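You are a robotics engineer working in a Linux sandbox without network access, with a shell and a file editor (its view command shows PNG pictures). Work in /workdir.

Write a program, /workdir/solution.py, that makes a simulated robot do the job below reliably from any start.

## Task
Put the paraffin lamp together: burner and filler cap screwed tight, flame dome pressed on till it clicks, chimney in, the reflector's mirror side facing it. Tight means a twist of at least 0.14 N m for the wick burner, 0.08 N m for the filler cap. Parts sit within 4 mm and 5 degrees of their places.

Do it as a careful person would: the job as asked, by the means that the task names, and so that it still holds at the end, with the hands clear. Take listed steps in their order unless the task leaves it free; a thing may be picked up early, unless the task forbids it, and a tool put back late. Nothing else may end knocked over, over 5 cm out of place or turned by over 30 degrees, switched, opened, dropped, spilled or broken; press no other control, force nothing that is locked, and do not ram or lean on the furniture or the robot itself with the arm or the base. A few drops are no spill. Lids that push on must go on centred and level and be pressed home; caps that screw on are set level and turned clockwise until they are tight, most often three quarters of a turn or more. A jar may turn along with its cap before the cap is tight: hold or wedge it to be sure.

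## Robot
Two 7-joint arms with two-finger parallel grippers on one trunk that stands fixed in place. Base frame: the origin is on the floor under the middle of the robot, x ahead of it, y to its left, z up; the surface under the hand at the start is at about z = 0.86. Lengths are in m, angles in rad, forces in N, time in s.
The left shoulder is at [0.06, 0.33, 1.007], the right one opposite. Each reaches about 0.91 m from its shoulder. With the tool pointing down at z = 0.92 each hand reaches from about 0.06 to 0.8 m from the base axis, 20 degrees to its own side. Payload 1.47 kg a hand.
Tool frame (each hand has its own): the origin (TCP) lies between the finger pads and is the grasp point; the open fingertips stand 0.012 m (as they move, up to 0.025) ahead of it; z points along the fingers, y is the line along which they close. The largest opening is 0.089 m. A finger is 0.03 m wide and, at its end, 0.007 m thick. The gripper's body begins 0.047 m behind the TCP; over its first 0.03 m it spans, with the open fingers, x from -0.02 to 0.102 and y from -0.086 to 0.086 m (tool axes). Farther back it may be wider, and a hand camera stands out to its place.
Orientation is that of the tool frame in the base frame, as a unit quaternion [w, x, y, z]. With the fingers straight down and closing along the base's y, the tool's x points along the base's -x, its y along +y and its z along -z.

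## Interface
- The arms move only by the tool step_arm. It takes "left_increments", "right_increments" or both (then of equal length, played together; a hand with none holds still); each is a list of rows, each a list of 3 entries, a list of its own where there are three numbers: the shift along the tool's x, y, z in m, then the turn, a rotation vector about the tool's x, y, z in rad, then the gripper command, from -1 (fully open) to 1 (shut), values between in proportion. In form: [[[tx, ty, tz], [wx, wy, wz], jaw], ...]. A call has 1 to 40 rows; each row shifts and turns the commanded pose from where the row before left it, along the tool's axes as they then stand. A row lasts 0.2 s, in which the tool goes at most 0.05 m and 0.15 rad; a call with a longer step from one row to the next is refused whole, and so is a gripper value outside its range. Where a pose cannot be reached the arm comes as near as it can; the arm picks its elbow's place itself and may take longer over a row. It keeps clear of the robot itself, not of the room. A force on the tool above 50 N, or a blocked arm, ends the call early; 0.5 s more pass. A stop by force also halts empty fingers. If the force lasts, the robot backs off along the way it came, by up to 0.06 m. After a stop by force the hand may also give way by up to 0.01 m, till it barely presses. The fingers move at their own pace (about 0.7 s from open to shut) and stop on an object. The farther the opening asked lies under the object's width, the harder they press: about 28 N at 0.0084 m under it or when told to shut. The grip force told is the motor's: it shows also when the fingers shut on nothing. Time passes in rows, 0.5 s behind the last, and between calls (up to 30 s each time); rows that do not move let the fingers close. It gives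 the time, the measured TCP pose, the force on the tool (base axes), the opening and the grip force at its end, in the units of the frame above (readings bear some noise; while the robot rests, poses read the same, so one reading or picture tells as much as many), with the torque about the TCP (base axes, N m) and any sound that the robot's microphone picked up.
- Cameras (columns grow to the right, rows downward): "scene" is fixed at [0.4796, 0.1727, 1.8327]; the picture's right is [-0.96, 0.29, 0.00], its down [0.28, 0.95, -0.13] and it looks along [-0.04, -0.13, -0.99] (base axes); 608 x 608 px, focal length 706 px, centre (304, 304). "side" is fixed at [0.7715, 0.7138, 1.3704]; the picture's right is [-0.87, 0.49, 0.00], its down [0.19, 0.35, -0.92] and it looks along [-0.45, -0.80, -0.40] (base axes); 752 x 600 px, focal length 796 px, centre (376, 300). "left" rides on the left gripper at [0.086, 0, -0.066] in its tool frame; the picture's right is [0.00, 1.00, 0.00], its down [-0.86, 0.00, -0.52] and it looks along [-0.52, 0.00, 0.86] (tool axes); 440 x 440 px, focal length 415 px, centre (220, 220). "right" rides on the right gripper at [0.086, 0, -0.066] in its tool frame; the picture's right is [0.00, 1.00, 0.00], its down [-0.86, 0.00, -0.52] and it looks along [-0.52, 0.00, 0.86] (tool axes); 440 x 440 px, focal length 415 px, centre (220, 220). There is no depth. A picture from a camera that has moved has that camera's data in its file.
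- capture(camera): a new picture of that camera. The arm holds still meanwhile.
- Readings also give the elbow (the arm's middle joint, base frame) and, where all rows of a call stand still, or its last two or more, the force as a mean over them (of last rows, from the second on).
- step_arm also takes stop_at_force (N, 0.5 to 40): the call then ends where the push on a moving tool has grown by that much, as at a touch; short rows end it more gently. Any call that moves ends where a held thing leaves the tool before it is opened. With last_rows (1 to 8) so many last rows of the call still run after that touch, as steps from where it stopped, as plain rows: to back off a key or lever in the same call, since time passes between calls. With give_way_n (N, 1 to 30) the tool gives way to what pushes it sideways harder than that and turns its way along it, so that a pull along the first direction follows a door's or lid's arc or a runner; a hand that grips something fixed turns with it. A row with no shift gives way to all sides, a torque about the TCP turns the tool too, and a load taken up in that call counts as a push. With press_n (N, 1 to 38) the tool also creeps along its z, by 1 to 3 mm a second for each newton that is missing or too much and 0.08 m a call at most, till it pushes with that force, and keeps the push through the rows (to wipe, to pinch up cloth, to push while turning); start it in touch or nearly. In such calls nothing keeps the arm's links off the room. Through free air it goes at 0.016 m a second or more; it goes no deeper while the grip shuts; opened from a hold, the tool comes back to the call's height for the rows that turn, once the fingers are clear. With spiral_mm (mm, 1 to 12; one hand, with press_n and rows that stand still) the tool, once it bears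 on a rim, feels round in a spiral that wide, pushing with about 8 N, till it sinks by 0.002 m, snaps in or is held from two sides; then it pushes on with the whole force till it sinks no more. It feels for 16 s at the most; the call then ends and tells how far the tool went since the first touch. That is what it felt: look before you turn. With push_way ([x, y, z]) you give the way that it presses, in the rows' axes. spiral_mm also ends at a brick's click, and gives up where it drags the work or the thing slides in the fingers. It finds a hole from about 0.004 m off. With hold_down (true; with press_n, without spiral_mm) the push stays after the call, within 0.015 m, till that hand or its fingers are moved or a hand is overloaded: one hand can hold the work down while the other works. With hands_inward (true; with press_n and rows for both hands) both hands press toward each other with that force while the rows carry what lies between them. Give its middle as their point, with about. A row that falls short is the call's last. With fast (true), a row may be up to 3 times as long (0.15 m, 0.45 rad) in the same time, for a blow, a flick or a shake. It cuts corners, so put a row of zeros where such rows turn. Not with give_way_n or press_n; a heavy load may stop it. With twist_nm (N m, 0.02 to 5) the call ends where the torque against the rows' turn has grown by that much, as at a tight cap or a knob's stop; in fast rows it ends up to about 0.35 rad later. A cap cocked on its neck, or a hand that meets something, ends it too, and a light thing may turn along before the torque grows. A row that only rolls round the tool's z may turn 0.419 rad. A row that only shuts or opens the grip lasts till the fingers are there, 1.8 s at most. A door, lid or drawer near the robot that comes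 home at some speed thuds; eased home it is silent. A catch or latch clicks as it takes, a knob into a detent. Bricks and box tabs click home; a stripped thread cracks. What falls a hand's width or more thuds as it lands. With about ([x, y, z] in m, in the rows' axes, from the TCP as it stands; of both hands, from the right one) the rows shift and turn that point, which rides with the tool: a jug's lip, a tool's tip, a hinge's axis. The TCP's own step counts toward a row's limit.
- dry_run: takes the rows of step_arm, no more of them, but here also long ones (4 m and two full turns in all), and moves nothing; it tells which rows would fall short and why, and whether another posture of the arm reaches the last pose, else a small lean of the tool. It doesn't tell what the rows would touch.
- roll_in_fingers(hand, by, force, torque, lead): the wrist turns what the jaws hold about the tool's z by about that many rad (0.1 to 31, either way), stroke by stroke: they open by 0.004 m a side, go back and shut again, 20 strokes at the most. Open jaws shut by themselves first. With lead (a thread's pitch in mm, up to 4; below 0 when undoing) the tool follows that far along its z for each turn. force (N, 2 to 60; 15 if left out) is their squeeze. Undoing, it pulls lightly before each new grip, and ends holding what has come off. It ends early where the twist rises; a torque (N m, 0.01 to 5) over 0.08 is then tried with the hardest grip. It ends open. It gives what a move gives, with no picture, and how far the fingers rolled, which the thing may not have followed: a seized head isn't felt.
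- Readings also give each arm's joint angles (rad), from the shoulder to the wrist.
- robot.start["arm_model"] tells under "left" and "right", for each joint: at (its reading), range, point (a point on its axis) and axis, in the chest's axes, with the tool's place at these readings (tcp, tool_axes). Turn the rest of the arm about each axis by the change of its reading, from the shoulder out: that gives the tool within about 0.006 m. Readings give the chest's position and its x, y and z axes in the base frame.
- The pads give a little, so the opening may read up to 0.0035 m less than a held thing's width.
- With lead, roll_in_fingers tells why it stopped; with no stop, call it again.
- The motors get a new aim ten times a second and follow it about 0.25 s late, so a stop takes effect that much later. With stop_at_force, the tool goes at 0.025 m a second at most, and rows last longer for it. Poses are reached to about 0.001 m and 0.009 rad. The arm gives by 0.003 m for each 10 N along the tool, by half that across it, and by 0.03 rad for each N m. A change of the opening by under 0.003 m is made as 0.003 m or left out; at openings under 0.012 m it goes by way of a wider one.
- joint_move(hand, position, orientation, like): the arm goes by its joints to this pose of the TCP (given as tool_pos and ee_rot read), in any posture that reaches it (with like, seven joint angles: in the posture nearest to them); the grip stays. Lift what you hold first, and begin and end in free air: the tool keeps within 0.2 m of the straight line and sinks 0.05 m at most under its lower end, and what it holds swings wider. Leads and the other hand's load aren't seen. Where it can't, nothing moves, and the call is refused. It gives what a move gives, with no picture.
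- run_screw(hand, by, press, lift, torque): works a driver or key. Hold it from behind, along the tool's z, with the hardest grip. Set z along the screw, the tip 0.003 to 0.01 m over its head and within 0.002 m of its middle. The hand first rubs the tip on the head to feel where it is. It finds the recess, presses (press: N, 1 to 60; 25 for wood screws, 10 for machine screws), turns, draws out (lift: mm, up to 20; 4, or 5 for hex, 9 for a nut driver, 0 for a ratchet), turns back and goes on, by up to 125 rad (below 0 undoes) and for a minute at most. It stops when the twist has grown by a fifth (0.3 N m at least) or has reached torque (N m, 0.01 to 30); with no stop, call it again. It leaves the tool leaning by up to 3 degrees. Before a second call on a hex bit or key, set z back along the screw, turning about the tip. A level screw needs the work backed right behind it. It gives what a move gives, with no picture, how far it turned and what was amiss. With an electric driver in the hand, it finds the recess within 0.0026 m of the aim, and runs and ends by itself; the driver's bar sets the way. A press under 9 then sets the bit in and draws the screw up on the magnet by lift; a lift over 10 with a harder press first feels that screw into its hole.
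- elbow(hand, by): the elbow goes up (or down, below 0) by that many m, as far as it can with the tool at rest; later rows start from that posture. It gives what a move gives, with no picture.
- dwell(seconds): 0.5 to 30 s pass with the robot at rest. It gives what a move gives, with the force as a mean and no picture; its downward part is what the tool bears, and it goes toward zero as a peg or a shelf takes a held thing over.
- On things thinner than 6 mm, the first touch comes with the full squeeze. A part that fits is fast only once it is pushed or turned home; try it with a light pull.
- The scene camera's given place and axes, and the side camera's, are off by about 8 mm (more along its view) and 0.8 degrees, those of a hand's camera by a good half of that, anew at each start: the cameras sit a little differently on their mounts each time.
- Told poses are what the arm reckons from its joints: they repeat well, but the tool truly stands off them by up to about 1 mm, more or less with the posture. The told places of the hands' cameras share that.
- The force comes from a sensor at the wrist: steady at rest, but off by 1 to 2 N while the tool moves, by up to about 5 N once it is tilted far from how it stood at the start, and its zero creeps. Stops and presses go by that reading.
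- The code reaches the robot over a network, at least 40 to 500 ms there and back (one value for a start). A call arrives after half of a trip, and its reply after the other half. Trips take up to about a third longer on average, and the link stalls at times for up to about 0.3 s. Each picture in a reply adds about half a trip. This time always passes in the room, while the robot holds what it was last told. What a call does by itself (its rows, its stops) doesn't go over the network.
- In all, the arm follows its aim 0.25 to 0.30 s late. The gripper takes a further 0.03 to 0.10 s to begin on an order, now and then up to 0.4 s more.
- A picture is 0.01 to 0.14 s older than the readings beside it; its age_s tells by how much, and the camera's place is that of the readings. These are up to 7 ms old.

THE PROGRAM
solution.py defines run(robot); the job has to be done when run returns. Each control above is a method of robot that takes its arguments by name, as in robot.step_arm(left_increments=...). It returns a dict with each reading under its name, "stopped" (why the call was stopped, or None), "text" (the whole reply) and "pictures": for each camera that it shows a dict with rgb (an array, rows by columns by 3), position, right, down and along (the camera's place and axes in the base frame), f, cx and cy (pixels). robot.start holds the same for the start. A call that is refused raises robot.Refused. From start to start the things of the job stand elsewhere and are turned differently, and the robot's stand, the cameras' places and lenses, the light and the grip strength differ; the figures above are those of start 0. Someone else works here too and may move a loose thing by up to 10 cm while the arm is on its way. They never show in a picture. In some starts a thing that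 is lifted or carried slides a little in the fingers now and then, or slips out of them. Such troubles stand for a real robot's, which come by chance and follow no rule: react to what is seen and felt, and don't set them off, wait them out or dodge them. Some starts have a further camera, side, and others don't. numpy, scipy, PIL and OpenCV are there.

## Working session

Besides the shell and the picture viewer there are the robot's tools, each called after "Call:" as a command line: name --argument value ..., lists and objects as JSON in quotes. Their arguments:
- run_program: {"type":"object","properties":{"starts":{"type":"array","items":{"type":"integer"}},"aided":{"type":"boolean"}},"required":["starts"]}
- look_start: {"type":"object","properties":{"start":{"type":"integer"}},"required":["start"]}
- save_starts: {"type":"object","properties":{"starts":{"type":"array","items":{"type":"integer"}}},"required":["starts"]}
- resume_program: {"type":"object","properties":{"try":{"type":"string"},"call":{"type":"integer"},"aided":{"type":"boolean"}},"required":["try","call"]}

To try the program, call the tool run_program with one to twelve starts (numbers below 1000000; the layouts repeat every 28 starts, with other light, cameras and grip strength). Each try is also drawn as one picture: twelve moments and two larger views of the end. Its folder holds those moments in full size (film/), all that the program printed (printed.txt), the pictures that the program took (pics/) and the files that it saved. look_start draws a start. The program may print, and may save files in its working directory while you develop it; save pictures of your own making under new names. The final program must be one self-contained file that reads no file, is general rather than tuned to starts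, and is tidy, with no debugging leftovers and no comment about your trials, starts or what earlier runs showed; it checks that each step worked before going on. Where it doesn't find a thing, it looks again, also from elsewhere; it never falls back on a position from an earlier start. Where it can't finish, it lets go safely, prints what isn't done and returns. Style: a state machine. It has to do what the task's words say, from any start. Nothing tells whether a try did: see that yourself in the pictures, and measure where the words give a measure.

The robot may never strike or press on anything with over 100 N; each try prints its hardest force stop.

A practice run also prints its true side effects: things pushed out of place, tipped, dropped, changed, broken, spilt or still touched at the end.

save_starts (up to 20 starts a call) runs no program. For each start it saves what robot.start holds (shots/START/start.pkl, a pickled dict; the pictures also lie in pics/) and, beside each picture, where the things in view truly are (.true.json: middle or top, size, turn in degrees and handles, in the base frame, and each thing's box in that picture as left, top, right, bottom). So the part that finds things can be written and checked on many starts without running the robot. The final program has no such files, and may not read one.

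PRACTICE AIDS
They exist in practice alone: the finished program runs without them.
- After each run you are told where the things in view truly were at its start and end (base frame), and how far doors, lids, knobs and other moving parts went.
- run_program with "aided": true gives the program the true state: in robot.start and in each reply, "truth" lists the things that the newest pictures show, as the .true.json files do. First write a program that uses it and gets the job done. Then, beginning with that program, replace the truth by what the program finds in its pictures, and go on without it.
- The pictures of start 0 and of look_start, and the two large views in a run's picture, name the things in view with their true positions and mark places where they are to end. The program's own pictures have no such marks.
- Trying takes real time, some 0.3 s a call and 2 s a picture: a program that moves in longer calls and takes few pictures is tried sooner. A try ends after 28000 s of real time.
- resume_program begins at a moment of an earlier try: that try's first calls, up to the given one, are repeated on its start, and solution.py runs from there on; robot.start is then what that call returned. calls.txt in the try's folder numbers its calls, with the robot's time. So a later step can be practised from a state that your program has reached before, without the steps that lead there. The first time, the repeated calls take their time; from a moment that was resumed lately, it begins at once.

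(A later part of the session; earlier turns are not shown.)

```bash
cd /workdir && cat src/55_eyes.py src/45_search.py
```

```text
# --------------------------------------------------------------------------
# Looking
# --------------------------------------------------------------------------

class Eyes:
    """Takes the pictures and keeps the places of the things up to date."""
    SURE = 0.33
    LEVEL = np.array([[0.0, 0, 1, 0], [-1, 0, 0, 0], [0, -1, 0, 0], [0, 0, 0, 1]])

    def __init__(self, rig, bench):
        self.rig, self.bench, self.palettes, self.lenses = rig, bench, {}, {}
        self.dead_ends = {part: [] for part in bench.parts}
        self.mounts = {hand: Estimate([5 * MM] * 3 + [0.008] * 3) for hand in HANDS}
        self.mounts["scene"] = Estimate([8 * MM, 8 * MM, 15 * MM] + [0.014] * 3)

    def look(self, camera):
        rig = self.rig
        rig.settle()
        view = View(rig.robot.capture(camera=camera)["pictures"][camera], self.mounts[camera], *rig.outline(HANDS))
        if camera in HANDS:
            self.lenses[camera] = inv(rig.tool(camera)) @ view.told
        if camera in self.palettes:
            self.sort(camera, view)
        return view

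    def sort(self, camera, view):
        view.masks = self.palettes[camera].sort(view, self.bench.board)
        self.bench.clutter.carve(view, view.masks["bare"])

    def visit(self, thing, pose, distance, earlier=(), hands=HANDS, slopes=(40, 55, 70), lower=0.0):
        """With a hand's camera, takes the picture of a thing that adds most to the earlier views."""
        rig, middle, others = self.rig, thing.centre(pose) - lower * UP, self.bench.things([thing])
        stations = list(itertools.product(circle(16), np.radians(slopes), (1, 1.3, 1.7)))
        cameras = np.array([shift(middle) @ yaw(way) @ pitch(slope) @ self.LEVEL @ yaw(roll)
                            @ shift(0, 0.05 * far * distance, -far * distance)
                            for way, slope, far in stations for roll in circle(4)])
        costs, known = np.repeat([1.5 * far for *_, far in stations], 4), np.zeros((6, 6))
        for view in earlier:
            apart = np.arccos(np.clip(cameras[:, :3, 2] @ unit(middle - view.eye), -1, 1))
            costs += 2 * np.exp(-(apart / 0.7) ** 2) + 10 * (apart < 0.35)
            costs += np.exp(-(norm(rotation_vector(inv(view.pose) @ cameras), axis=1) / 1.2) ** 2)
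            known += insight(thing, pose, view.eye, view.hands, view.balls, others)
        choices = []
        for hand in hands:
            busy = [other for other in HANDS if rig.load[other]]
            tools = cameras @ inv(self.lenses[hand] @ self.mounts[hand].pose)
            moves = rig.moves(hand, tools[:, None], OPENING, alone=not busy, margin=0.03)
            efforts = [move.cost + 0.7 * rig.arms[hand].length(move.joints[0] - rig.joints(hand)) if move else np.inf
                       for move in moves] + costs + 0.35 * (not rig.is_parked(OTHER[hand]))
            for i in efforts.reshape(-1, 4).argmin(1) + 4 * np.arange(len(stations)):
                if efforts[i] < efforts.min() + 5:
                    news = insight(thing, pose, cameras[i, :3, 3], *rig.outline(busy), others)
                    choices.append((efforts[i] + 3 * np.log(doubt(known + news)), hand, moves[i].joints[0]))
        for _, hand, joints in sorted(choices, key=lambda choice: choice[0])[:4]:
            with contextlib.suppress(Blocked):
                rig.come_to(hand, joints, OPENING)
                return self.look(hand)
        raise Blocked("no hand can get a view")

    # The tank and the cameras

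    def find_tank(self):
        """Finds the tank and its board in whichever picture shows them."""
        board, tank = self.bench.board, self.bench.tank
        views = {camera: self.look(camera) for camera in ("scene", *HANDS)}
        for view in views.values():
            across = int(0.12 / view.pixel_size(view.ground(view.middle, BOARD_TOP + TANK_TOP)[0]))
            red = cv2.blur(red_pixels(view).astype(np.float32), (across, across))
            place = view.ground(np.unravel_index(red.argmax(), red.shape)[::-1], BOARD_TOP + TANK_TOP)[0] - TANK_TOP * UP
            seen = locate(tank, [Guess(shift(place) @ yaw(a), grid(0.03, 0.003), 0.003, FLAT) for a in circle(36)], [view])
            if red.max() > 0.3 and seen.agreement > self.SURE:
                tank.pose = seen.pose
                guesses = [Guess(tank.pose @ yaw(a), grid(0.1, 0.008), 0.008, FLAT) for a in circle(120)]
                board.pose = locate(board, guesses, [view], [tank]).pose
                return views["scene"]
        raise Trouble("the tank is not to be seen")

    def calibrate(self):
        """Finds the tank, and from views all round it how each camera sits on its mount."""
        board, tank = self.bench.board, self.bench.tank
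        views = {"scene": [self.find_tank()], "left": [], "right": []}
        for hand in HANDS:
            for _ in range(4):
                views[hand].append(self.visit(tank, tank.pose, 0.32, views[hand], [hand], (45, 60, 80)))
        every = sum(views.values(), [])
        for view in every:
            guess = Guess(tank.pose, grid(0.05, 0.003, view.pose[:3, :2].T), 0.003, [0.01] * 3 + [0.02] * 3)
            error = tank.pose @ inv(locate(tank, [guess], [view]).pose)
            view.slack.change = np.r_[carry(error, view.eye)[0] - view.eye, rotation_vector(error)]
            view.update()
        subjects = {thing: Estimate(FLAT, thing.pose, thing.pose) for thing in (tank, board)}
        for looseness in (30, 2, 1, 1):
            for view in every:
                view.slack.sigma = looseness * View.SLACK
            fit(subjects, every, [tank, board], cameras=["slack", "mount"])
            tank.pose, board.pose = subjects[tank].pose, subjects[board].pose
        for camera, own in views.items():
            if sighting(tank, tank.pose, own).agreement < self.SURE:
                raise Trouble(f"the {camera} camera's pictures do not fit the tank")
            self.palettes[camera] = Palette(own, self.bench)
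            for view in own:
                self.sort(camera, view)

    def follow(self, thing, views):
        """Where the tank or the board is now; it is searched for if it has been moved."""
        near = [Guess(thing.pose, grid(0.006, 0.002), 0.002, FLAT)]
        seen = locate(thing, near, views, self.bench.things())
        if seen.agreement < self.SURE + 0.1:
            far = [Guess(thing.pose @ yaw(a), grid(0.13, 0.004), 0.004, FLAT) for a in np.linspace(-0.8, 0.8, 9)]
            seen = max(seen, locate(thing, far, views), key=lambda s: s.evidence)
        if seen.agreement < self.SURE - 0.1:
            raise Trouble(f"the {thing.name} is not where it was")
        return seen.pose

    # Loose parts

    def survey(self, wanted):
        """Checks the known places in the scene picture and finds the wanted parts whose places are not known."""
        bench = self.bench
        scene = self.look("scene")
        moved = self.follow(bench.tank, [scene])
        if norm(bench.tank.cloud(moved) - bench.tank.cloud(), axis=1).max() > 0.008:
            bench.move_tank(moved)
        for part in wanted:
            if part.pose is not None and not part.mounted and not self.is_still_there(part, scene):
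                part.pose = None
        for part in sorted(wanted, key=lambda part: -part.radius):
            if part.pose is None:
                self.find(part, scene)
        bench.clutter.rebuild(bench.things())

    def is_still_there(self, part, view):
        guess = Guess(part.pose, grid(0.004, 0.001), 0.001, [2 * MM, 2 * MM, 0, 0, 0, 0])
        hidden = view.hidden(part.cloud(), self.bench.things([part])).mean() > 0.7
        return hidden or locate(part, [guess], [view], self.bench.things()).agreement > 0.2

    def homes(self, part):
        """Guesses for the part in its stand, and in its seat."""
        seats = [part.place()] if part.host is self.bench.tank or part.host.mounted else []
        return [Guess(pose, grid(0.006, 0.002), 0.002, FREE if part.is_round else SLOTTED, pose)
                for pose in self.bench.stands(part) + seats]

    def candidates(self, part, view):
        """Poses in which this view may show the part, the likeliest first."""
        bench, mask, ranked = self.bench, view.masks[part.colour], []
        for strength, place in patches(part, view, mask, bench)[:12]:
            guesses = resting_guesses(part, place, bench, part.radius / 2 + 0.004, 0.003)
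            seen = locate(part, guesses, [view], bench.things(), keep=2)
            colour = sample(mask.astype(np.float32), view.project(part.cloud(seen.pose))[None]).mean()
            ranked.append((seen.evidence * min(colour / 0.4, 1) * (0.1 + strength), seen.pose))
        return [pose for _, pose in sorted(ranked, key=lambda entry: -entry[0])]

    def find(self, part, view, homes=()):
        """Looks closely at some homes and at the likely places in this view until one turns out to hold the part."""
        self.bench.clutter.rebuild(self.bench.things())
        fresh = [pose for pose in self.candidates(part, view)
                 if all(norm(part.centre(pose) - place) > 0.025 for place in self.dead_ends[part])]
        for pose in [*homes, *fresh[:3]]:
            with contextlib.suppress(Blocked):
                if self.inspect(part, pose):
                    return True
            self.dead_ends[part].append(part.centre(pose))
        return False

    def search(self, part):
        """Looks over the table with the hands' cameras."""
        for y, x in itertools.product((0, 0.3, -0.3), (0.4, 0.7)):
            view = self.visit(part, shift(x, y, BOARD_TOP), 0.4, slopes=(50, 65, 80))
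            if self.find(part, view):
                return True
        return False

    def inspect(self, part, pose):
        """Takes close views of a likely place; if they show the part, its pose is set."""
        bench, views, place = self.bench, [], part.centre(pose)
        guesses = resting_guesses(part, place, bench, 0.022, 0.002)
        guesses += [guess for guess in self.homes(part) if norm(part.centre(guess.pose) - place) < 0.05]
        for _ in range(3):
            views = views[-1:] + [self.visit(part, pose, 0.17 + 1.2 * part.radius, views)]
            seen = locate(part, guesses, views, bench.things([part]), keep=6)
            if sighting(part, seen.pose, views[-1:], bench.things([part])).agreement < self.SURE - 0.1:
                return False
            if len(views) > 1:
                estimate = Estimate(FREE, seen.pose, shift(part.centre(seen.pose)))
                fit({part: estimate}, views, bench.things([part]), (3, 2), ["slack"])
                if self.shows(part, estimate.pose, views):
                    part.pose = part.respun(estimate.pose)
                    return True
        return False

    def shows(self, part, pose, views):
        """Whether each of the views shows the part in this pose."""
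        return all(sighting(part, pose, [view], self.bench.things([part])).agreement > self.SURE for view in views)

    def confirm(self, part, hand):
        """How far the part stands from its known place, as this hand's camera sees it; None if it is gone."""
        guess = Guess(part.pose, grid(0.012, 0.001), 0.001, [3 * MM, 3 * MM, 0.3 * MM, 0.01, 0.01, 0.02])
        seen = locate(part, [guess], [self.look(hand)], self.bench.things())
        return part.centre(seen.pose) - part.centre() if seen.agreement > self.SURE - 0.1 else None

    # Parts at the lamp

    def measure(self, part, guesses, views, host):
        """Fits the part and what it goes onto in the same pictures, so that the cameras' errors cancel."""
        bench = self.bench
        base = bench.board if host is bench.board else bench.tank
        if base is bench.tank:
            bench.move_tank(self.follow(base, views))
        for view in views:
            view.slack.sigma = 4 * View.SLACK
        subjects = {thing: Estimate([2 * MM, 2 * MM, 0, 0, 0, 0.02], thing.pose, thing.pose) for thing in (base, host)}
        fit(subjects, views, bench.things(), cameras=["slack"])
        expected = Guess(part.pose, layers(grid(0.004, 0.001), UP, 2 * MM), 0.001, CALM)
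        seen = locate(part, [expected] + guesses, views, bench.things(), keep=20)
        subjects[part], part.pose = seen.estimate, seen.pose
        fit(subjects, views, bench.things(), (3, 2), ["slack"])
        if base is bench.tank:
            bench.move_tank(subjects[base].pose)
        for thing, estimate in subjects.items():
            thing.pose = estimate.pose
        return sighting(part, part.pose, views, bench.things()).agreement > self.SURE

    def measure_load(self, hand, host):
        """Measures the held part over its goal, with the own camera and from two sides with the other hand's."""
        rig, views = self.rig, [self.look(hand)]
        part, grasp = rig.load[hand]
        for _ in range(2):
            views.append(self.visit(part, part.pose, 0.2 + part.radius, views, [OTHER[hand]], (20, 35, 50), part.radius / 2))
        tool, expected = rig.tool(hand), part.pose
        pinch = tool @ shift(0, 0, fingertip(grasp.width) - 0.008)
        slides = layers(grid(0.024, 0.0015, tool[:3, :3:2].T), tool[:3, 1], 1.5 * MM)
        guesses = [Guess(pinch @ pitch(angle) @ inv(pinch) @ expected, slides, 0.0015, SLIPPED, tool,
                         1.05 + abs(angle) * (0.03 / part.radius) ** 2) for angle in np.radians(np.arange(-32, 33, 4))]
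        if not self.measure(part, guesses, views, host):
            part.pose = expected
            raise Trouble(f"the {part.name} is not to be made out in the fingers")
        rig.hold(hand, part, grasp.width)

    def measure_seated(self, part):
        """Measures a part that has been let go in its seat; tells whether it was seen there."""
        views, home = [], part.host.pose @ part.seat
        for _ in range(2):
            views.append(self.visit(part, part.pose, 0.2 + part.radius, views, slopes=(30, 45)))
        guesses = [Guess(shift(0, 0, height) @ home, grid(0.006, 0.001), 0.001, FREE, handicap=1.1)
                   for height in np.arange(7) * 2 * MM]
        return self.measure(part, guesses, views, part.host)
Guess = namedtuple("Guess", "pose offsets step sigma axes handicap", defaults=[np.eye(4), 1.0])
Sighting = namedtuple("Sighting", "evidence agreement pose estimate", defaults=[None])

FLAT = [0.01, 0.01, 0, 0, 0, 0.1]
FREE = [4 * MM, 4 * MM, 3 * MM, 0.15, 0.15, 0.15]
CALM = [3 * MM, 3 * MM, 3 * MM, 0.004, 0.004, 0.004]
SLIPPED = [3 * MM, 2 * MM, 3 * MM, 0.004, 0.01, 0.004]
SLOTTED = [3 * MM, 3 * MM, 0.5 * MM, 0, 0.05, 0.05]


def edge_votes(thing, pose, views, offsets=np.zeros((1, 3)), tolerance=0.0, others=None):
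    """For each offset of the pose: how much of the thing's edges the pictures show, and how much they could."""
    total, count = np.zeros((2, len(offsets)))
    for view in views:
        size = view.pixel_size(thing.centre(pose))
        blur = int(np.clip(2 ** np.round(np.log2(tolerance / size + 0.1)), 1, 8))
        if others is None:
            points, tangents = thing.edges(pose, view.eye, (2 + blur) * size)
        else:
            points, tangents = visible_edges(thing, pose, view, others)
        if not len(points):
            continue
        points = carry(pose, points)
        x, y = view.normals(points, tangents @ pose[:3, :3].T).T
        pixels = view.project(points + offsets[:, None])
        grain, shown = sample(view.grain(blur), pixels), view.shows(pixels)
        total += (shown * (grain[..., 0] * (x * x - y * y) + grain[..., 1] * 2 * x * y)).sum(1)
        count += shown.sum(1)
    return total, count + 10


def sighting(thing, pose, views, others=()):
    """Agreement is the share of the edges that show; evidence also grows with their number."""
    (total,), (count,) = edge_votes(thing, pose, views, others=others)
    return Sighting(total / np.sqrt(count), total / count, pose)


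def locate(thing, guesses, views, others=(), keep=4):
    """The best sighting near any of the guesses: each is tried at its offsets, the best few are fitted."""
    found = []
    for guess in guesses:
        total, count = edge_votes(thing, guess.pose, views, guess.offsets, guess.step)
        scores = total / np.sqrt(count) / guess.handicap
        found.append((scores.max(), shift(guess.offsets[scores.argmax()]) @ guess.pose, guess))
    sightings = []
    for _, pose, guess in sorted(found, key=lambda entry: -entry[0])[:keep]:
        estimate = Estimate(guess.sigma, pose, shift(thing.centre(pose) - guess.axes[:3, 3]) @ guess.axes)
        fit({thing: estimate}, views, others)
        seen = sighting(thing, estimate.pose, views, others)
        sightings.append(seen._replace(evidence=seen.evidence / guess.handicap, estimate=estimate))
    return max(sightings, key=lambda seen: seen.evidence)


def resting_guesses(part, place, bench, radius, step):
    """Every way in which the part can rest near a place."""
    guesses = []
    for height in np.unique(bench.support(place + grid(radius + 0.01, 0.005))):
        for rest in part.rests:
            sigma = FLAT if abs(rest[2, 2]) > 0.999 else FREE
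            guesses.append(Guess(shift(place[0], place[1], height) @ rest, grid(radius, step), step, sigma))
    return guesses


def patches(part, view, mask, bench):
    """Places where the view shows a patch of the part's colour and size that no known thing explains.

    The strongest come first; those far from the board count as weaker.
    """
    ground = bench.clutter.CORNER + 0.003 * np.moveaxis(np.mgrid[:330, :530, 7:8], 0, -1)[:, :, 0]
    pixels = view.project(ground)
    colour = sample(mask.astype(np.float32), pixels) * view.shows(pixels)
    near, around = (cv2.GaussianBlur(colour, (0, 0), share * part.size / 0.003) for share in (0.3, 0.9))
    contrast = (near - around) * (ground[..., 0] > bench.clutter.edge)
    peaks = (contrast == ndimage.maximum_filter(contrast, 9)) & (contrast > 0.04)
    contrast *= np.exp(-bench.board.distance(ground, within=1) / 0.25)
    found = []
    for pixel, place, strength in zip(pixels[peaks], ground[peaks], contrast[peaks]):
        place = view.ground(pixel, max(bench.support(place), BOARD_TOP) + 0.008)[0]
        ray = spread(place, place + 0.17 * unit(view.eye - place), 2 * MM)
        if not view.hidden(place[None])[0] and all(t.distance(ray).min() > 2 * MM for t in bench.things([part])):
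            found.append((strength, place))
    return sorted(found, key=lambda patch: -patch[0])
```

```bash
cd /workdir && cat src/50_rig.py src/60_planner.py
```

```text
# --------------------------------------------------------------------------
# Moving the arms
# --------------------------------------------------------------------------

Load = namedtuple("Load", "part grasp")
Move = namedtuple("Move", "cost path joints")


class Rig:
    """The robot's controls and readings, and the room that its arms have."""
    PARKED = {hand: np.array([1.05 * side, -0.55, 0, 1.65, 0, 2.1, 0]) for hand, side in zip(HANDS, (1, -1))}
    TRAVEL_MARGIN = 0.025

    def __init__(self, robot, bench):
        self.robot, self.bench, self.reading = robot, bench, robot.start
        chest = np.array(robot.start["chest position"])
        self.arms = {hand: Arm(robot.start["arm_model"][hand], chest) for hand in HANDS}
        self.posts = [(np.array([-0.03, 0.0]), 0.06, 2.0)] + [(arm.shoulder[:2], 0.09, 1.08) for arm in self.arms.values()]
        self.aim = {hand: self.tool(hand) for hand in HANDS}
        self.jaws = {hand: OPENING for hand in HANDS}
        self.load = {hand: None for hand in HANDS}
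        self.sounds, self.settled = [], False
        self.random = np.random.default_rng(0)

    # Readings

    def tool(self, hand):
        w, x, y, z = self.reading[f"{hand}_ee_rot"]
        return shift(self.reading[f"{hand}_tool_pos"]) @ turn(Rotation.from_quat([x, y, z, w]).as_rotvec())

    def joints(self, hand):
        return self.arms[hand].signs * self.reading[f"{hand}_joint angles"]

    def width(self, hand):
        return self.reading[f"{hand}_gripper_width"]

    def force(self, hand):
        return np.array(self.reading[f"{hand}_wrist_force"])

    def torque(self, hand):
        return np.array(self.reading[f"{hand}_wrist_torque"])

    def balls(self, hand):
        return np.c_[self.arms[hand].balls(self.joints(hand))[0], Arm.RADII]

    def outline(self, hands):
        """What these arms put in a camera's way: their grippers with their poses, and their balls."""
        return ([(Gripper.at(self.width(hand)), self.tool(hand)) for hand in hands],
                np.vstack([np.zeros((0, 4))] + [self.balls(hand) for hand in hands]))

    def call(self, control, **arguments):
        """Runs a control that moves or waits; tells why it was stopped, if it was."""
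        self.reading = getattr(self.robot, control)(**arguments)
        self.settled = control == "dwell"
        if self.reading.get("heard"):
            self.sounds.append(str(self.reading["heard"]))
        for hand, load in self.load.items():
            if load and self.width(hand) < max(load.grasp.width - 0.012, 0.2 * load.grasp.width):
                self.unload(hand)
                load.part.pose, self.aim[hand] = None, self.tool(hand)
                raise Trouble(f"the {load.part.name} slipped out")
            if load:
                load.part.pose = self.tool(hand) @ inv(load.grasp.pose)
        return self.reading["stopped"]

    def hold(self, hand, part, width):
        """Notes that the part, where it is now, rides with this hand."""
        self.load[hand], part.held = Load(part, Grasp(inv(part.pose) @ self.tool(hand), width, 0.0)), True

    def unload(self, hand):
        self.load[hand].part.held, self.load[hand] = False, None

    def settle(self):
        if not self.settled:
            self.call("dwell", seconds=0.5)

    # Room

    def room(self, hand, points, skip, within, alone):
        """Distances from points to all that this arm must not touch; alone leaves the other arm out."""
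        result = self.bench.distance(points, skip, within)
        for place, radius, top in self.posts:
            if norm(place - self.arms[hand].shoulder[:2]) > 0:
                result = np.minimum(result, post_distance(points, place, radius, top))
        if not alone:
            other = OTHER[hand]
            balls = self.balls(other)
            squares = (points ** 2).sum(-1)[..., None] + (balls[:, :3] ** 2).sum(1) - 2 * points @ balls[:, :3].T
            result = np.minimum(result, (np.sqrt(np.abs(squares)) - balls[:, 3]).min(-1) - 0.02)
            result = np.minimum(result, Gripper.at(self.width(other)).distance(points, self.tool(other), within + 0.02) - 0.02)
            if self.load[other]:
                part, grasp = self.load[other]
                result = np.minimum(result, part.distance(points, self.tool(other) @ inv(grasp.pose)) - 0.02)
        return result

    def hand_room(self, hand, tools, width, load=None, skip=(), alone=False):
        gripper = Gripper.at(width)
        points, pads = gripper.points, gripper.pads
        if load:
            points = np.vstack([points, carry(inv(load.grasp.pose), load.part.points)])
            pads = np.pad(pads, (0, len(load.part.points)))
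        result = (tools[:, 2, :3] @ points.T - pads).min(1) + tools[:, 2, 3] - TABLE
        above = np.flatnonzero(result > -0.01)
        for batch in np.array_split(above, len(above) // 200 + 1) if len(above) else ():
            result[batch] = (self.room(hand, carry(tools[batch], points), skip, 0.05, alone) - pads).min(1)
        return result

    def arm_room(self, hand, joints, skip=(), alone=False):
        arm = self.arms[hand]
        centres, tools = arm.balls(joints), arm.forward(joints)[0]
        result = (self.room(hand, centres, skip, 0.14, alone) - Arm.RADII).min(1)
        front = carry(tools, np.array([[0, 0, -0.01], [0, 0, -0.08], [0.07, 0, -0.08], [0, 0, -0.17]]))
        to_upper_arm = (norm(front[:, :, None] - centres[:, None, :4], axis=-1) - Arm.RADII[:4]).min((1, 2))
        to_base = post_distance(front, arm.shoulder[:2], 0.09, 1.08).min(1)
        return np.minimum(result, np.minimum(to_upper_arm, to_base) - 0.06)

    def moves(self, hand, paths, width, skip=(), alone=False, margin=1.5 * MM, seeds=None):
        """For each path (straight steps through a few tool poses) the easiest Move, or None."""
        arm, count = self.arms[hand], paths.shape[1]
        spare = np.full(len(paths), 0.05)
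        for k in np.roll(np.arange(count), -2):
            open_paths = np.flatnonzero(spare >= margin)
            spare[open_paths] = np.minimum(spare[open_paths], self.hand_room(hand, paths[open_paths, k], width, None, skip, alone))
        owners = np.flatnonzero(spare >= margin)
        starts = arm.seeds(paths[owners, 0]) if seeds is None else np.tile(seeds, (len(owners), 1, 1))
        owners, joints = np.repeat(owners, starts.shape[1]), starts.reshape(-1, 1, 7)
        costs = 1.5 * np.exp(-(spare[owners] - margin) / 0.005)
        for k in range(count):
            if not len(owners):
                break
            step, good = arm.solve(paths[owners, k], joints[:, -1], 8 if k else 24)
            good &= (np.abs(step - joints[:, -1]).max(1) < 0.7) | (k == 0)
            owners, costs, joints = owners[good], costs[good], np.concatenate([joints, step[:, None]], 1)[good]
            if len(owners):
                room = self.arm_room(hand, joints[:, -1], skip, alone)
                costs += (arm.strain(joints[:, -1]) + np.exp(-np.maximum(room, 0) / 0.02)) / count
                good = room > max(margin, 0.005)
                owners, costs, joints = owners[good], costs[good], joints[good]
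        result = [None] * len(paths)
        for i in np.argsort(-costs):
            result[owners[i]] = Move(costs[i], paths[owners[i]], joints[i, 1:])
        return result

    # Travel through free air

    def route(self, hand, goal):
        """Postures that lead clear of everything to the goal: a lazily checked road map."""
        arm, start = self.arms[hand], self.joints(hand)

        def room(joints):
            hands = self.hand_room(hand, arm.forward(joints)[0], self.width(hand), self.load[hand])
            return np.minimum(hands, self.arm_room(hand, joints))

        def is_free(joints):
            ramps = at_ends + 0.12 * arm.length(joints[:, None] - ends)
            return room(joints) >= np.minimum(ramps.min(1), self.TRAVEL_MARGIN) - 2 * MM

        def is_open(a, b):
            line = np.linspace(a, b, int(arm.length(b - a) / 0.008) + 3)[1:-1]
            return all(is_free(line[k::4]).all() for k in (2, 0, 1, 3) if len(line) > k)

        ends = np.array([start, goal])
        at_ends = room(ends)
        if is_open(start, goal):
            return [goal]
        for count in (60, 150, 300):
            shares = np.clip(self.random.uniform(-0.4, 1.4, (count, 1)), 0, 1)
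            noise = self.random.normal([0, -0.5, 0, 0, 0, 0.3, 0], 1, (count, 7)) * self.random.uniform(0.05, count / 150, (count, 1))
            nodes = np.clip(start + shares * (goal - start) + noise, Arm.LOW, Arm.HIGH)
            nodes = np.vstack([ends, nodes[is_free(nodes)]])
            lengths, checked = arm.length(nodes[:, None] - nodes) + 0.15, set()
            lengths[0, 1] = lengths[1, 0] = np.inf
            for _ in range(count):
                total, before = dijkstra(lengths, indices=1, return_predecessors=True)
                if np.isinf(total[0]):
                    break
                chain = [0]
                while chain[-1] != 1:
                    chain.append(before[chain[-1]])
                for a, b in zip(chain, chain[1:]):
                    if (a, b) not in checked and not is_open(nodes[a], nodes[b]):
                        lengths[a, b] = lengths[b, a] = np.inf
                        break
                    checked.add((a, b))
                else:
                    return nodes[chain[1:]]
        return None

    def travel(self, hand, goal):
        route = self.route(hand, goal)
        if route is None:
            raise Blocked(f"no clear way for the {hand} arm")
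        for posture in route:
            self.hop(hand, self.joints(hand), posture)

    def hop(self, hand, start, goal, splits=3):
        """One straight move of the joints, in halves if it bulges too much for the robot's liking."""
        tools = self.arms[hand].forward(np.linspace(start, goal, 9))[0]
        places = tools[:, :3, 3]
        bulge = norm(places - np.linspace(places[0], places[-1], 9), axis=1).max()
        sag = places[[0, -1], 2].min() - places[:, 2].min()
        if not splits or (bulge < 0.1 and sag < 0.03 and np.abs(goal - start).max() < 2.5):
            try:
                stopped = self.call("joint_move", hand=hand, position=places[-1].tolist(), like=(self.arms[hand].signs * goal).tolist(),
                                    orientation=np.roll(Rotation.from_matrix(tools[-1, :3, :3]).as_quat(), 1).tolist())
            except self.robot.Refused as refusal:
                if not splits:
                    raise Blocked(f"the {hand} arm refused a move") from refusal
            else:
                self.aim[hand] = self.tool(hand) if stopped else tools[-1]
                if stopped:
                    raise Trouble(f"the {hand} arm was stopped: {stopped}")
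                return
        self.hop(hand, start, (start + goal) / 2, splits - 1)
        self.hop(hand, (start + goal) / 2, goal, splits - 1)

    def is_parked(self, hand):
        return np.abs(self.joints(hand) - self.PARKED[hand]).max() < 0.4

    def park(self, hand):
        if not self.is_parked(hand):
            self.travel(hand, self.PARKED[hand])

    def come_to(self, hand, posture, opening):
        """Parks the other arm unless it holds something, and brings this one to a posture."""
        if not self.load[OTHER[hand]]:
            self.park(OTHER[hand])
        self.grip(hand, opening)
        self.travel(hand, posture)

    # Straight moves and the fingers

    def rows(self, hand, rows, **options):
        """Runs rows of (shift, turn, opening); tells why they were stopped, if they were."""
        goal, increments = self.aim[hand], []
        for offset, vector, opening in rows:
            goal = goal @ shift(offset) @ turn(vector)
            increments.append([[*map(float, offset)], [*map(float, vector)], float(1 - 2 * opening / OPENING)])
        self.jaws[hand] = rows[-1][2]
        try:
            stopped = self.call("step_arm", **{f"{hand}_increments": increments}, **options)
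        except self.robot.Refused as refusal:
            raise Trouble(f"the {hand} arm refused a move: {refusal}") from refusal
        self.aim[hand] = self.tool(hand) if stopped else goal
        return stopped

    def slide(self, hand, goal, stride=0.012, guard=None, swivel=0.06):
        """Goes straight to a pose. With a guard (N) it tells whether a touch ended the move."""
        start = self.aim[hand]
        span = max(norm(goal[:3, 3] - start[:3, 3]) / stride, norm(rotation_vector(inv(start) @ goal)) / swivel)
        poses = [between(start, goal, share) for share in np.linspace(0, 1, min(int(span), 39) + 2)]
        steps = [inv(a) @ b for a, b in zip(poses, poses[1:])]
        rows = [(step[:3, 3], rotation_vector(step), self.jaws[hand]) for step in steps]
        stopped = self.rows(hand, rows, **({"stop_at_force": guard} if guard else {}))
        if not guard and (stopped or norm(self.tool(hand)[:3, 3] - goal[:3, 3]) > 0.008):
            raise Trouble(f"the {hand} hand did not get through: {stopped}")
        if stopped:
            way = (goal - start)[:3, 3]
            self.aim[hand] = between(start, goal, (self.tool(hand) - start)[:3, 3] @ way / (way @ way))
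        return bool(stopped)

    def grip(self, hand, opening):
        opening = float(np.clip(opening, 0, OPENING))
        if abs(opening - self.jaws[hand]) > 0.5 * MM:
            self.rows(hand, [(STILL, STILL, opening)])

    def easing(self, hand, opening):
        """Rows that take any push and twist off the tool and then open the fingers."""
        step = inv(self.aim[hand]) @ self.tool(hand)
        return [(step[:3, 3], rotation_vector(step), self.jaws[hand]), (STILL, STILL, opening)]

    def relax(self, hand, opening):
        self.rows(hand, self.easing(hand, opening))

    def wind(self, hand, push, span, twist):
        """Grips, pushes, and rolls clockwise until the twist has grown by that much; tells how far it rolled."""
        count, middle = int(np.ceil(span / 0.15)), self.aim[hand] @ yaw(span / 2)
        rows = [(STILL, STILL, 0), (push, STILL, 0)] + [(STILL, span / count * UP, 0)] * count
        if self.rows(hand, rows, twist_nm=twist):
            return span / 2 + rotation_vector(inv(middle) @ self.tool(hand))[2]
        return span

    def wind_back(self, hand, goal, opening):
        """Lets go, and rolls anticlockwise to a pose on the same axis."""
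        angle = (rotation_vector(inv(goal) @ self.tool(hand))[2] + 0.5) % (2 * np.pi) - 0.5
        count, rest = int(abs(angle) / 0.3) + 1, inv(self.tool(hand) @ yaw(-angle)) @ goal
        self.rows(hand, self.easing(hand, opening) + [(STILL, -angle / count * UP, opening)] * count
                  + [(rest[:3, 3], rotation_vector(rest), opening)])


def post_distance(points, place, radius, top):
    aside = np.hypot(points[..., 0] - place[0], points[..., 1] - place[1]) - radius
    return np.hypot(np.maximum(aside, 0), np.maximum(points[..., 2] - top, 0)) + np.minimum(aside, 0) * (points[..., 2] < top)
# --------------------------------------------------------------------------
# Choosing grasps
# --------------------------------------------------------------------------

Plan = namedtuple("Plan", "cost hand grasp pick spot")
Stroke = namedtuple("Stroke", "cost hand tool span joints")


class Planner:
    """A move's path runs from a standoff in to the part (index 2), and from there straight up."""
    STANDOFF, RISE = 0.06, 0.045
    DETOUR = 3.0

    def __init__(self, rig, bench):
        self.rig, self.bench = rig, bench

    def path(self, tools):
        back = [tools @ shift(0, 0, -share * self.STANDOFF) for share in (1, 0.5, 0)]
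        return np.stack(back + [shift(share * self.RISE * UP) @ tools for share in (0.5, 1)], -3)

    def options(self, hand, part, pose, grasps, gap):
        """The easiest move for each of the numbered grasps that can be made with the part at this pose."""
        spins, best = np.array([yaw(spin) for spin in part.spins]), {}
        for width in {grasp.width for grasp in grasps.values()}:
            numbers = [number for number, grasp in grasps.items() if grasp.width == width]
            tools = np.vstack([pose @ spins @ grasps[number].pose for number in numbers])
            clear = self.rig.hand_room(hand, tools, width, skip=[part], alone=True) > 1.5 * MM
            moves = self.rig.moves(hand, self.path(tools[clear]), width + gap, [part], alone=True)
            for number, move in zip(np.repeat(numbers, len(spins))[clear], moves):
                if move and (number not in best or move.cost < best[number].cost):
                    best[number] = move
        return best

    def pairs(self, hand, part, picks, puts, spot=None):
        return [Plan(picks[n].cost + puts[n].cost + part.grasps[n].cost, hand, part.grasps[n], picks[n], spot)
                for n in picks if n in puts]

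    def rests(self, part):
        """Poses in which the part could be set down for a new grasp."""
        spots = self.bench.free_spots(part)
        return [shift(spot) @ rest for spot in spots for rest in part.steady] + self.bench.stands(part)

    def plan(self, part):
        """The best way to bring the part to its seat, or to a spot from which it can get there."""
        every, seat = dict(enumerate(part.grasps)), part.place()
        picks = {hand: self.options(hand, part, part.pose, every, PICK_GAP) for hand in HANDS}
        if not any(picks.values()):
            return None
        seats = {hand: self.options(hand, part, seat, every, DROP_GAP) for hand in HANDS}
        plans = [plan for hand in HANDS for plan in self.pairs(hand, part, picks[hand], seats[hand])]
        if cheapest(plans) and cheapest(plans).cost < 2 * self.DETOUR:
            return cheapest(plans)
        for spot in self.rests(part):
            there = cheapest([plan for hand in HANDS for plan in self.pairs(hand, part, picks[hand], self.options(
                hand, part, spot, {n: every[n] for n in picks[hand]}, DROP_GAP), spot)])
            onward = there and cheapest([plan for hand in HANDS for plan in self.pairs(hand, part, self.options(
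                hand, part, spot, {n: every[n] for n in seats[hand]}, PICK_GAP), seats[hand])])
            if onward:
                plans.append(there._replace(cost=max(there.cost, onward.cost) + self.DETOUR))
            if len(plans) > 3 and cheapest(plans).cost < 2 * self.DETOUR:
                break
        return cheapest(plans)

    def put(self, hand, pose):
        """The move that sets the hand's load down in this pose, if there is one."""
        part, grasp = self.rig.load[hand]
        return self.options(hand, part, pose, {0: grasp}, DROP_GAP).get(0)

    def stroke(self, part, tip, width, gap):
        """The widest free turn of a hand that stands over the part with its fingertips at this height."""
        grasp, strokes = Grasp(shift(0, 0, tip + fingertip(width)) @ pitch(np.pi), width, 0.0), []
        rolls = np.linspace(-2.3, 2.3, 93)
        for hand in HANDS:
            for move in self.options(hand, part, part.pose, {0: grasp}, gap).values():
                tools = move.path[2] @ np.array([yaw(roll - move.joints[2, 6]) for roll in rolls])
                lowest = shift(0, 0, part.host.pose[2, 3] + part.seat[2, 3] - part.pose[2, 3]) @ tools
                room = np.min([self.rig.hand_room(hand, poses, width + gap, skip=[part], alone=True)
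                               for poses in (lowest, shift(self.STANDOFF / 2 * UP) @ tools)], axis=0)
                arcs, count = ndimage.label(room > 1.5 * MM)
                if count:
                    first, last = np.flatnonzero(arcs == np.bincount(arcs)[1:].argmax() + 1)[[0, -1]]
                    span, joints = rolls[last] - rolls[first], np.r_[move.joints[0, :6], rolls[first]]
                    strokes.append(Stroke(move.cost + 1 / (span + 0.01), hand, tools[first], span, joints))
        return cheapest(strokes)


def cheapest(choices):
    return min(choices, key=lambda choice: choice.cost, default=None)
```

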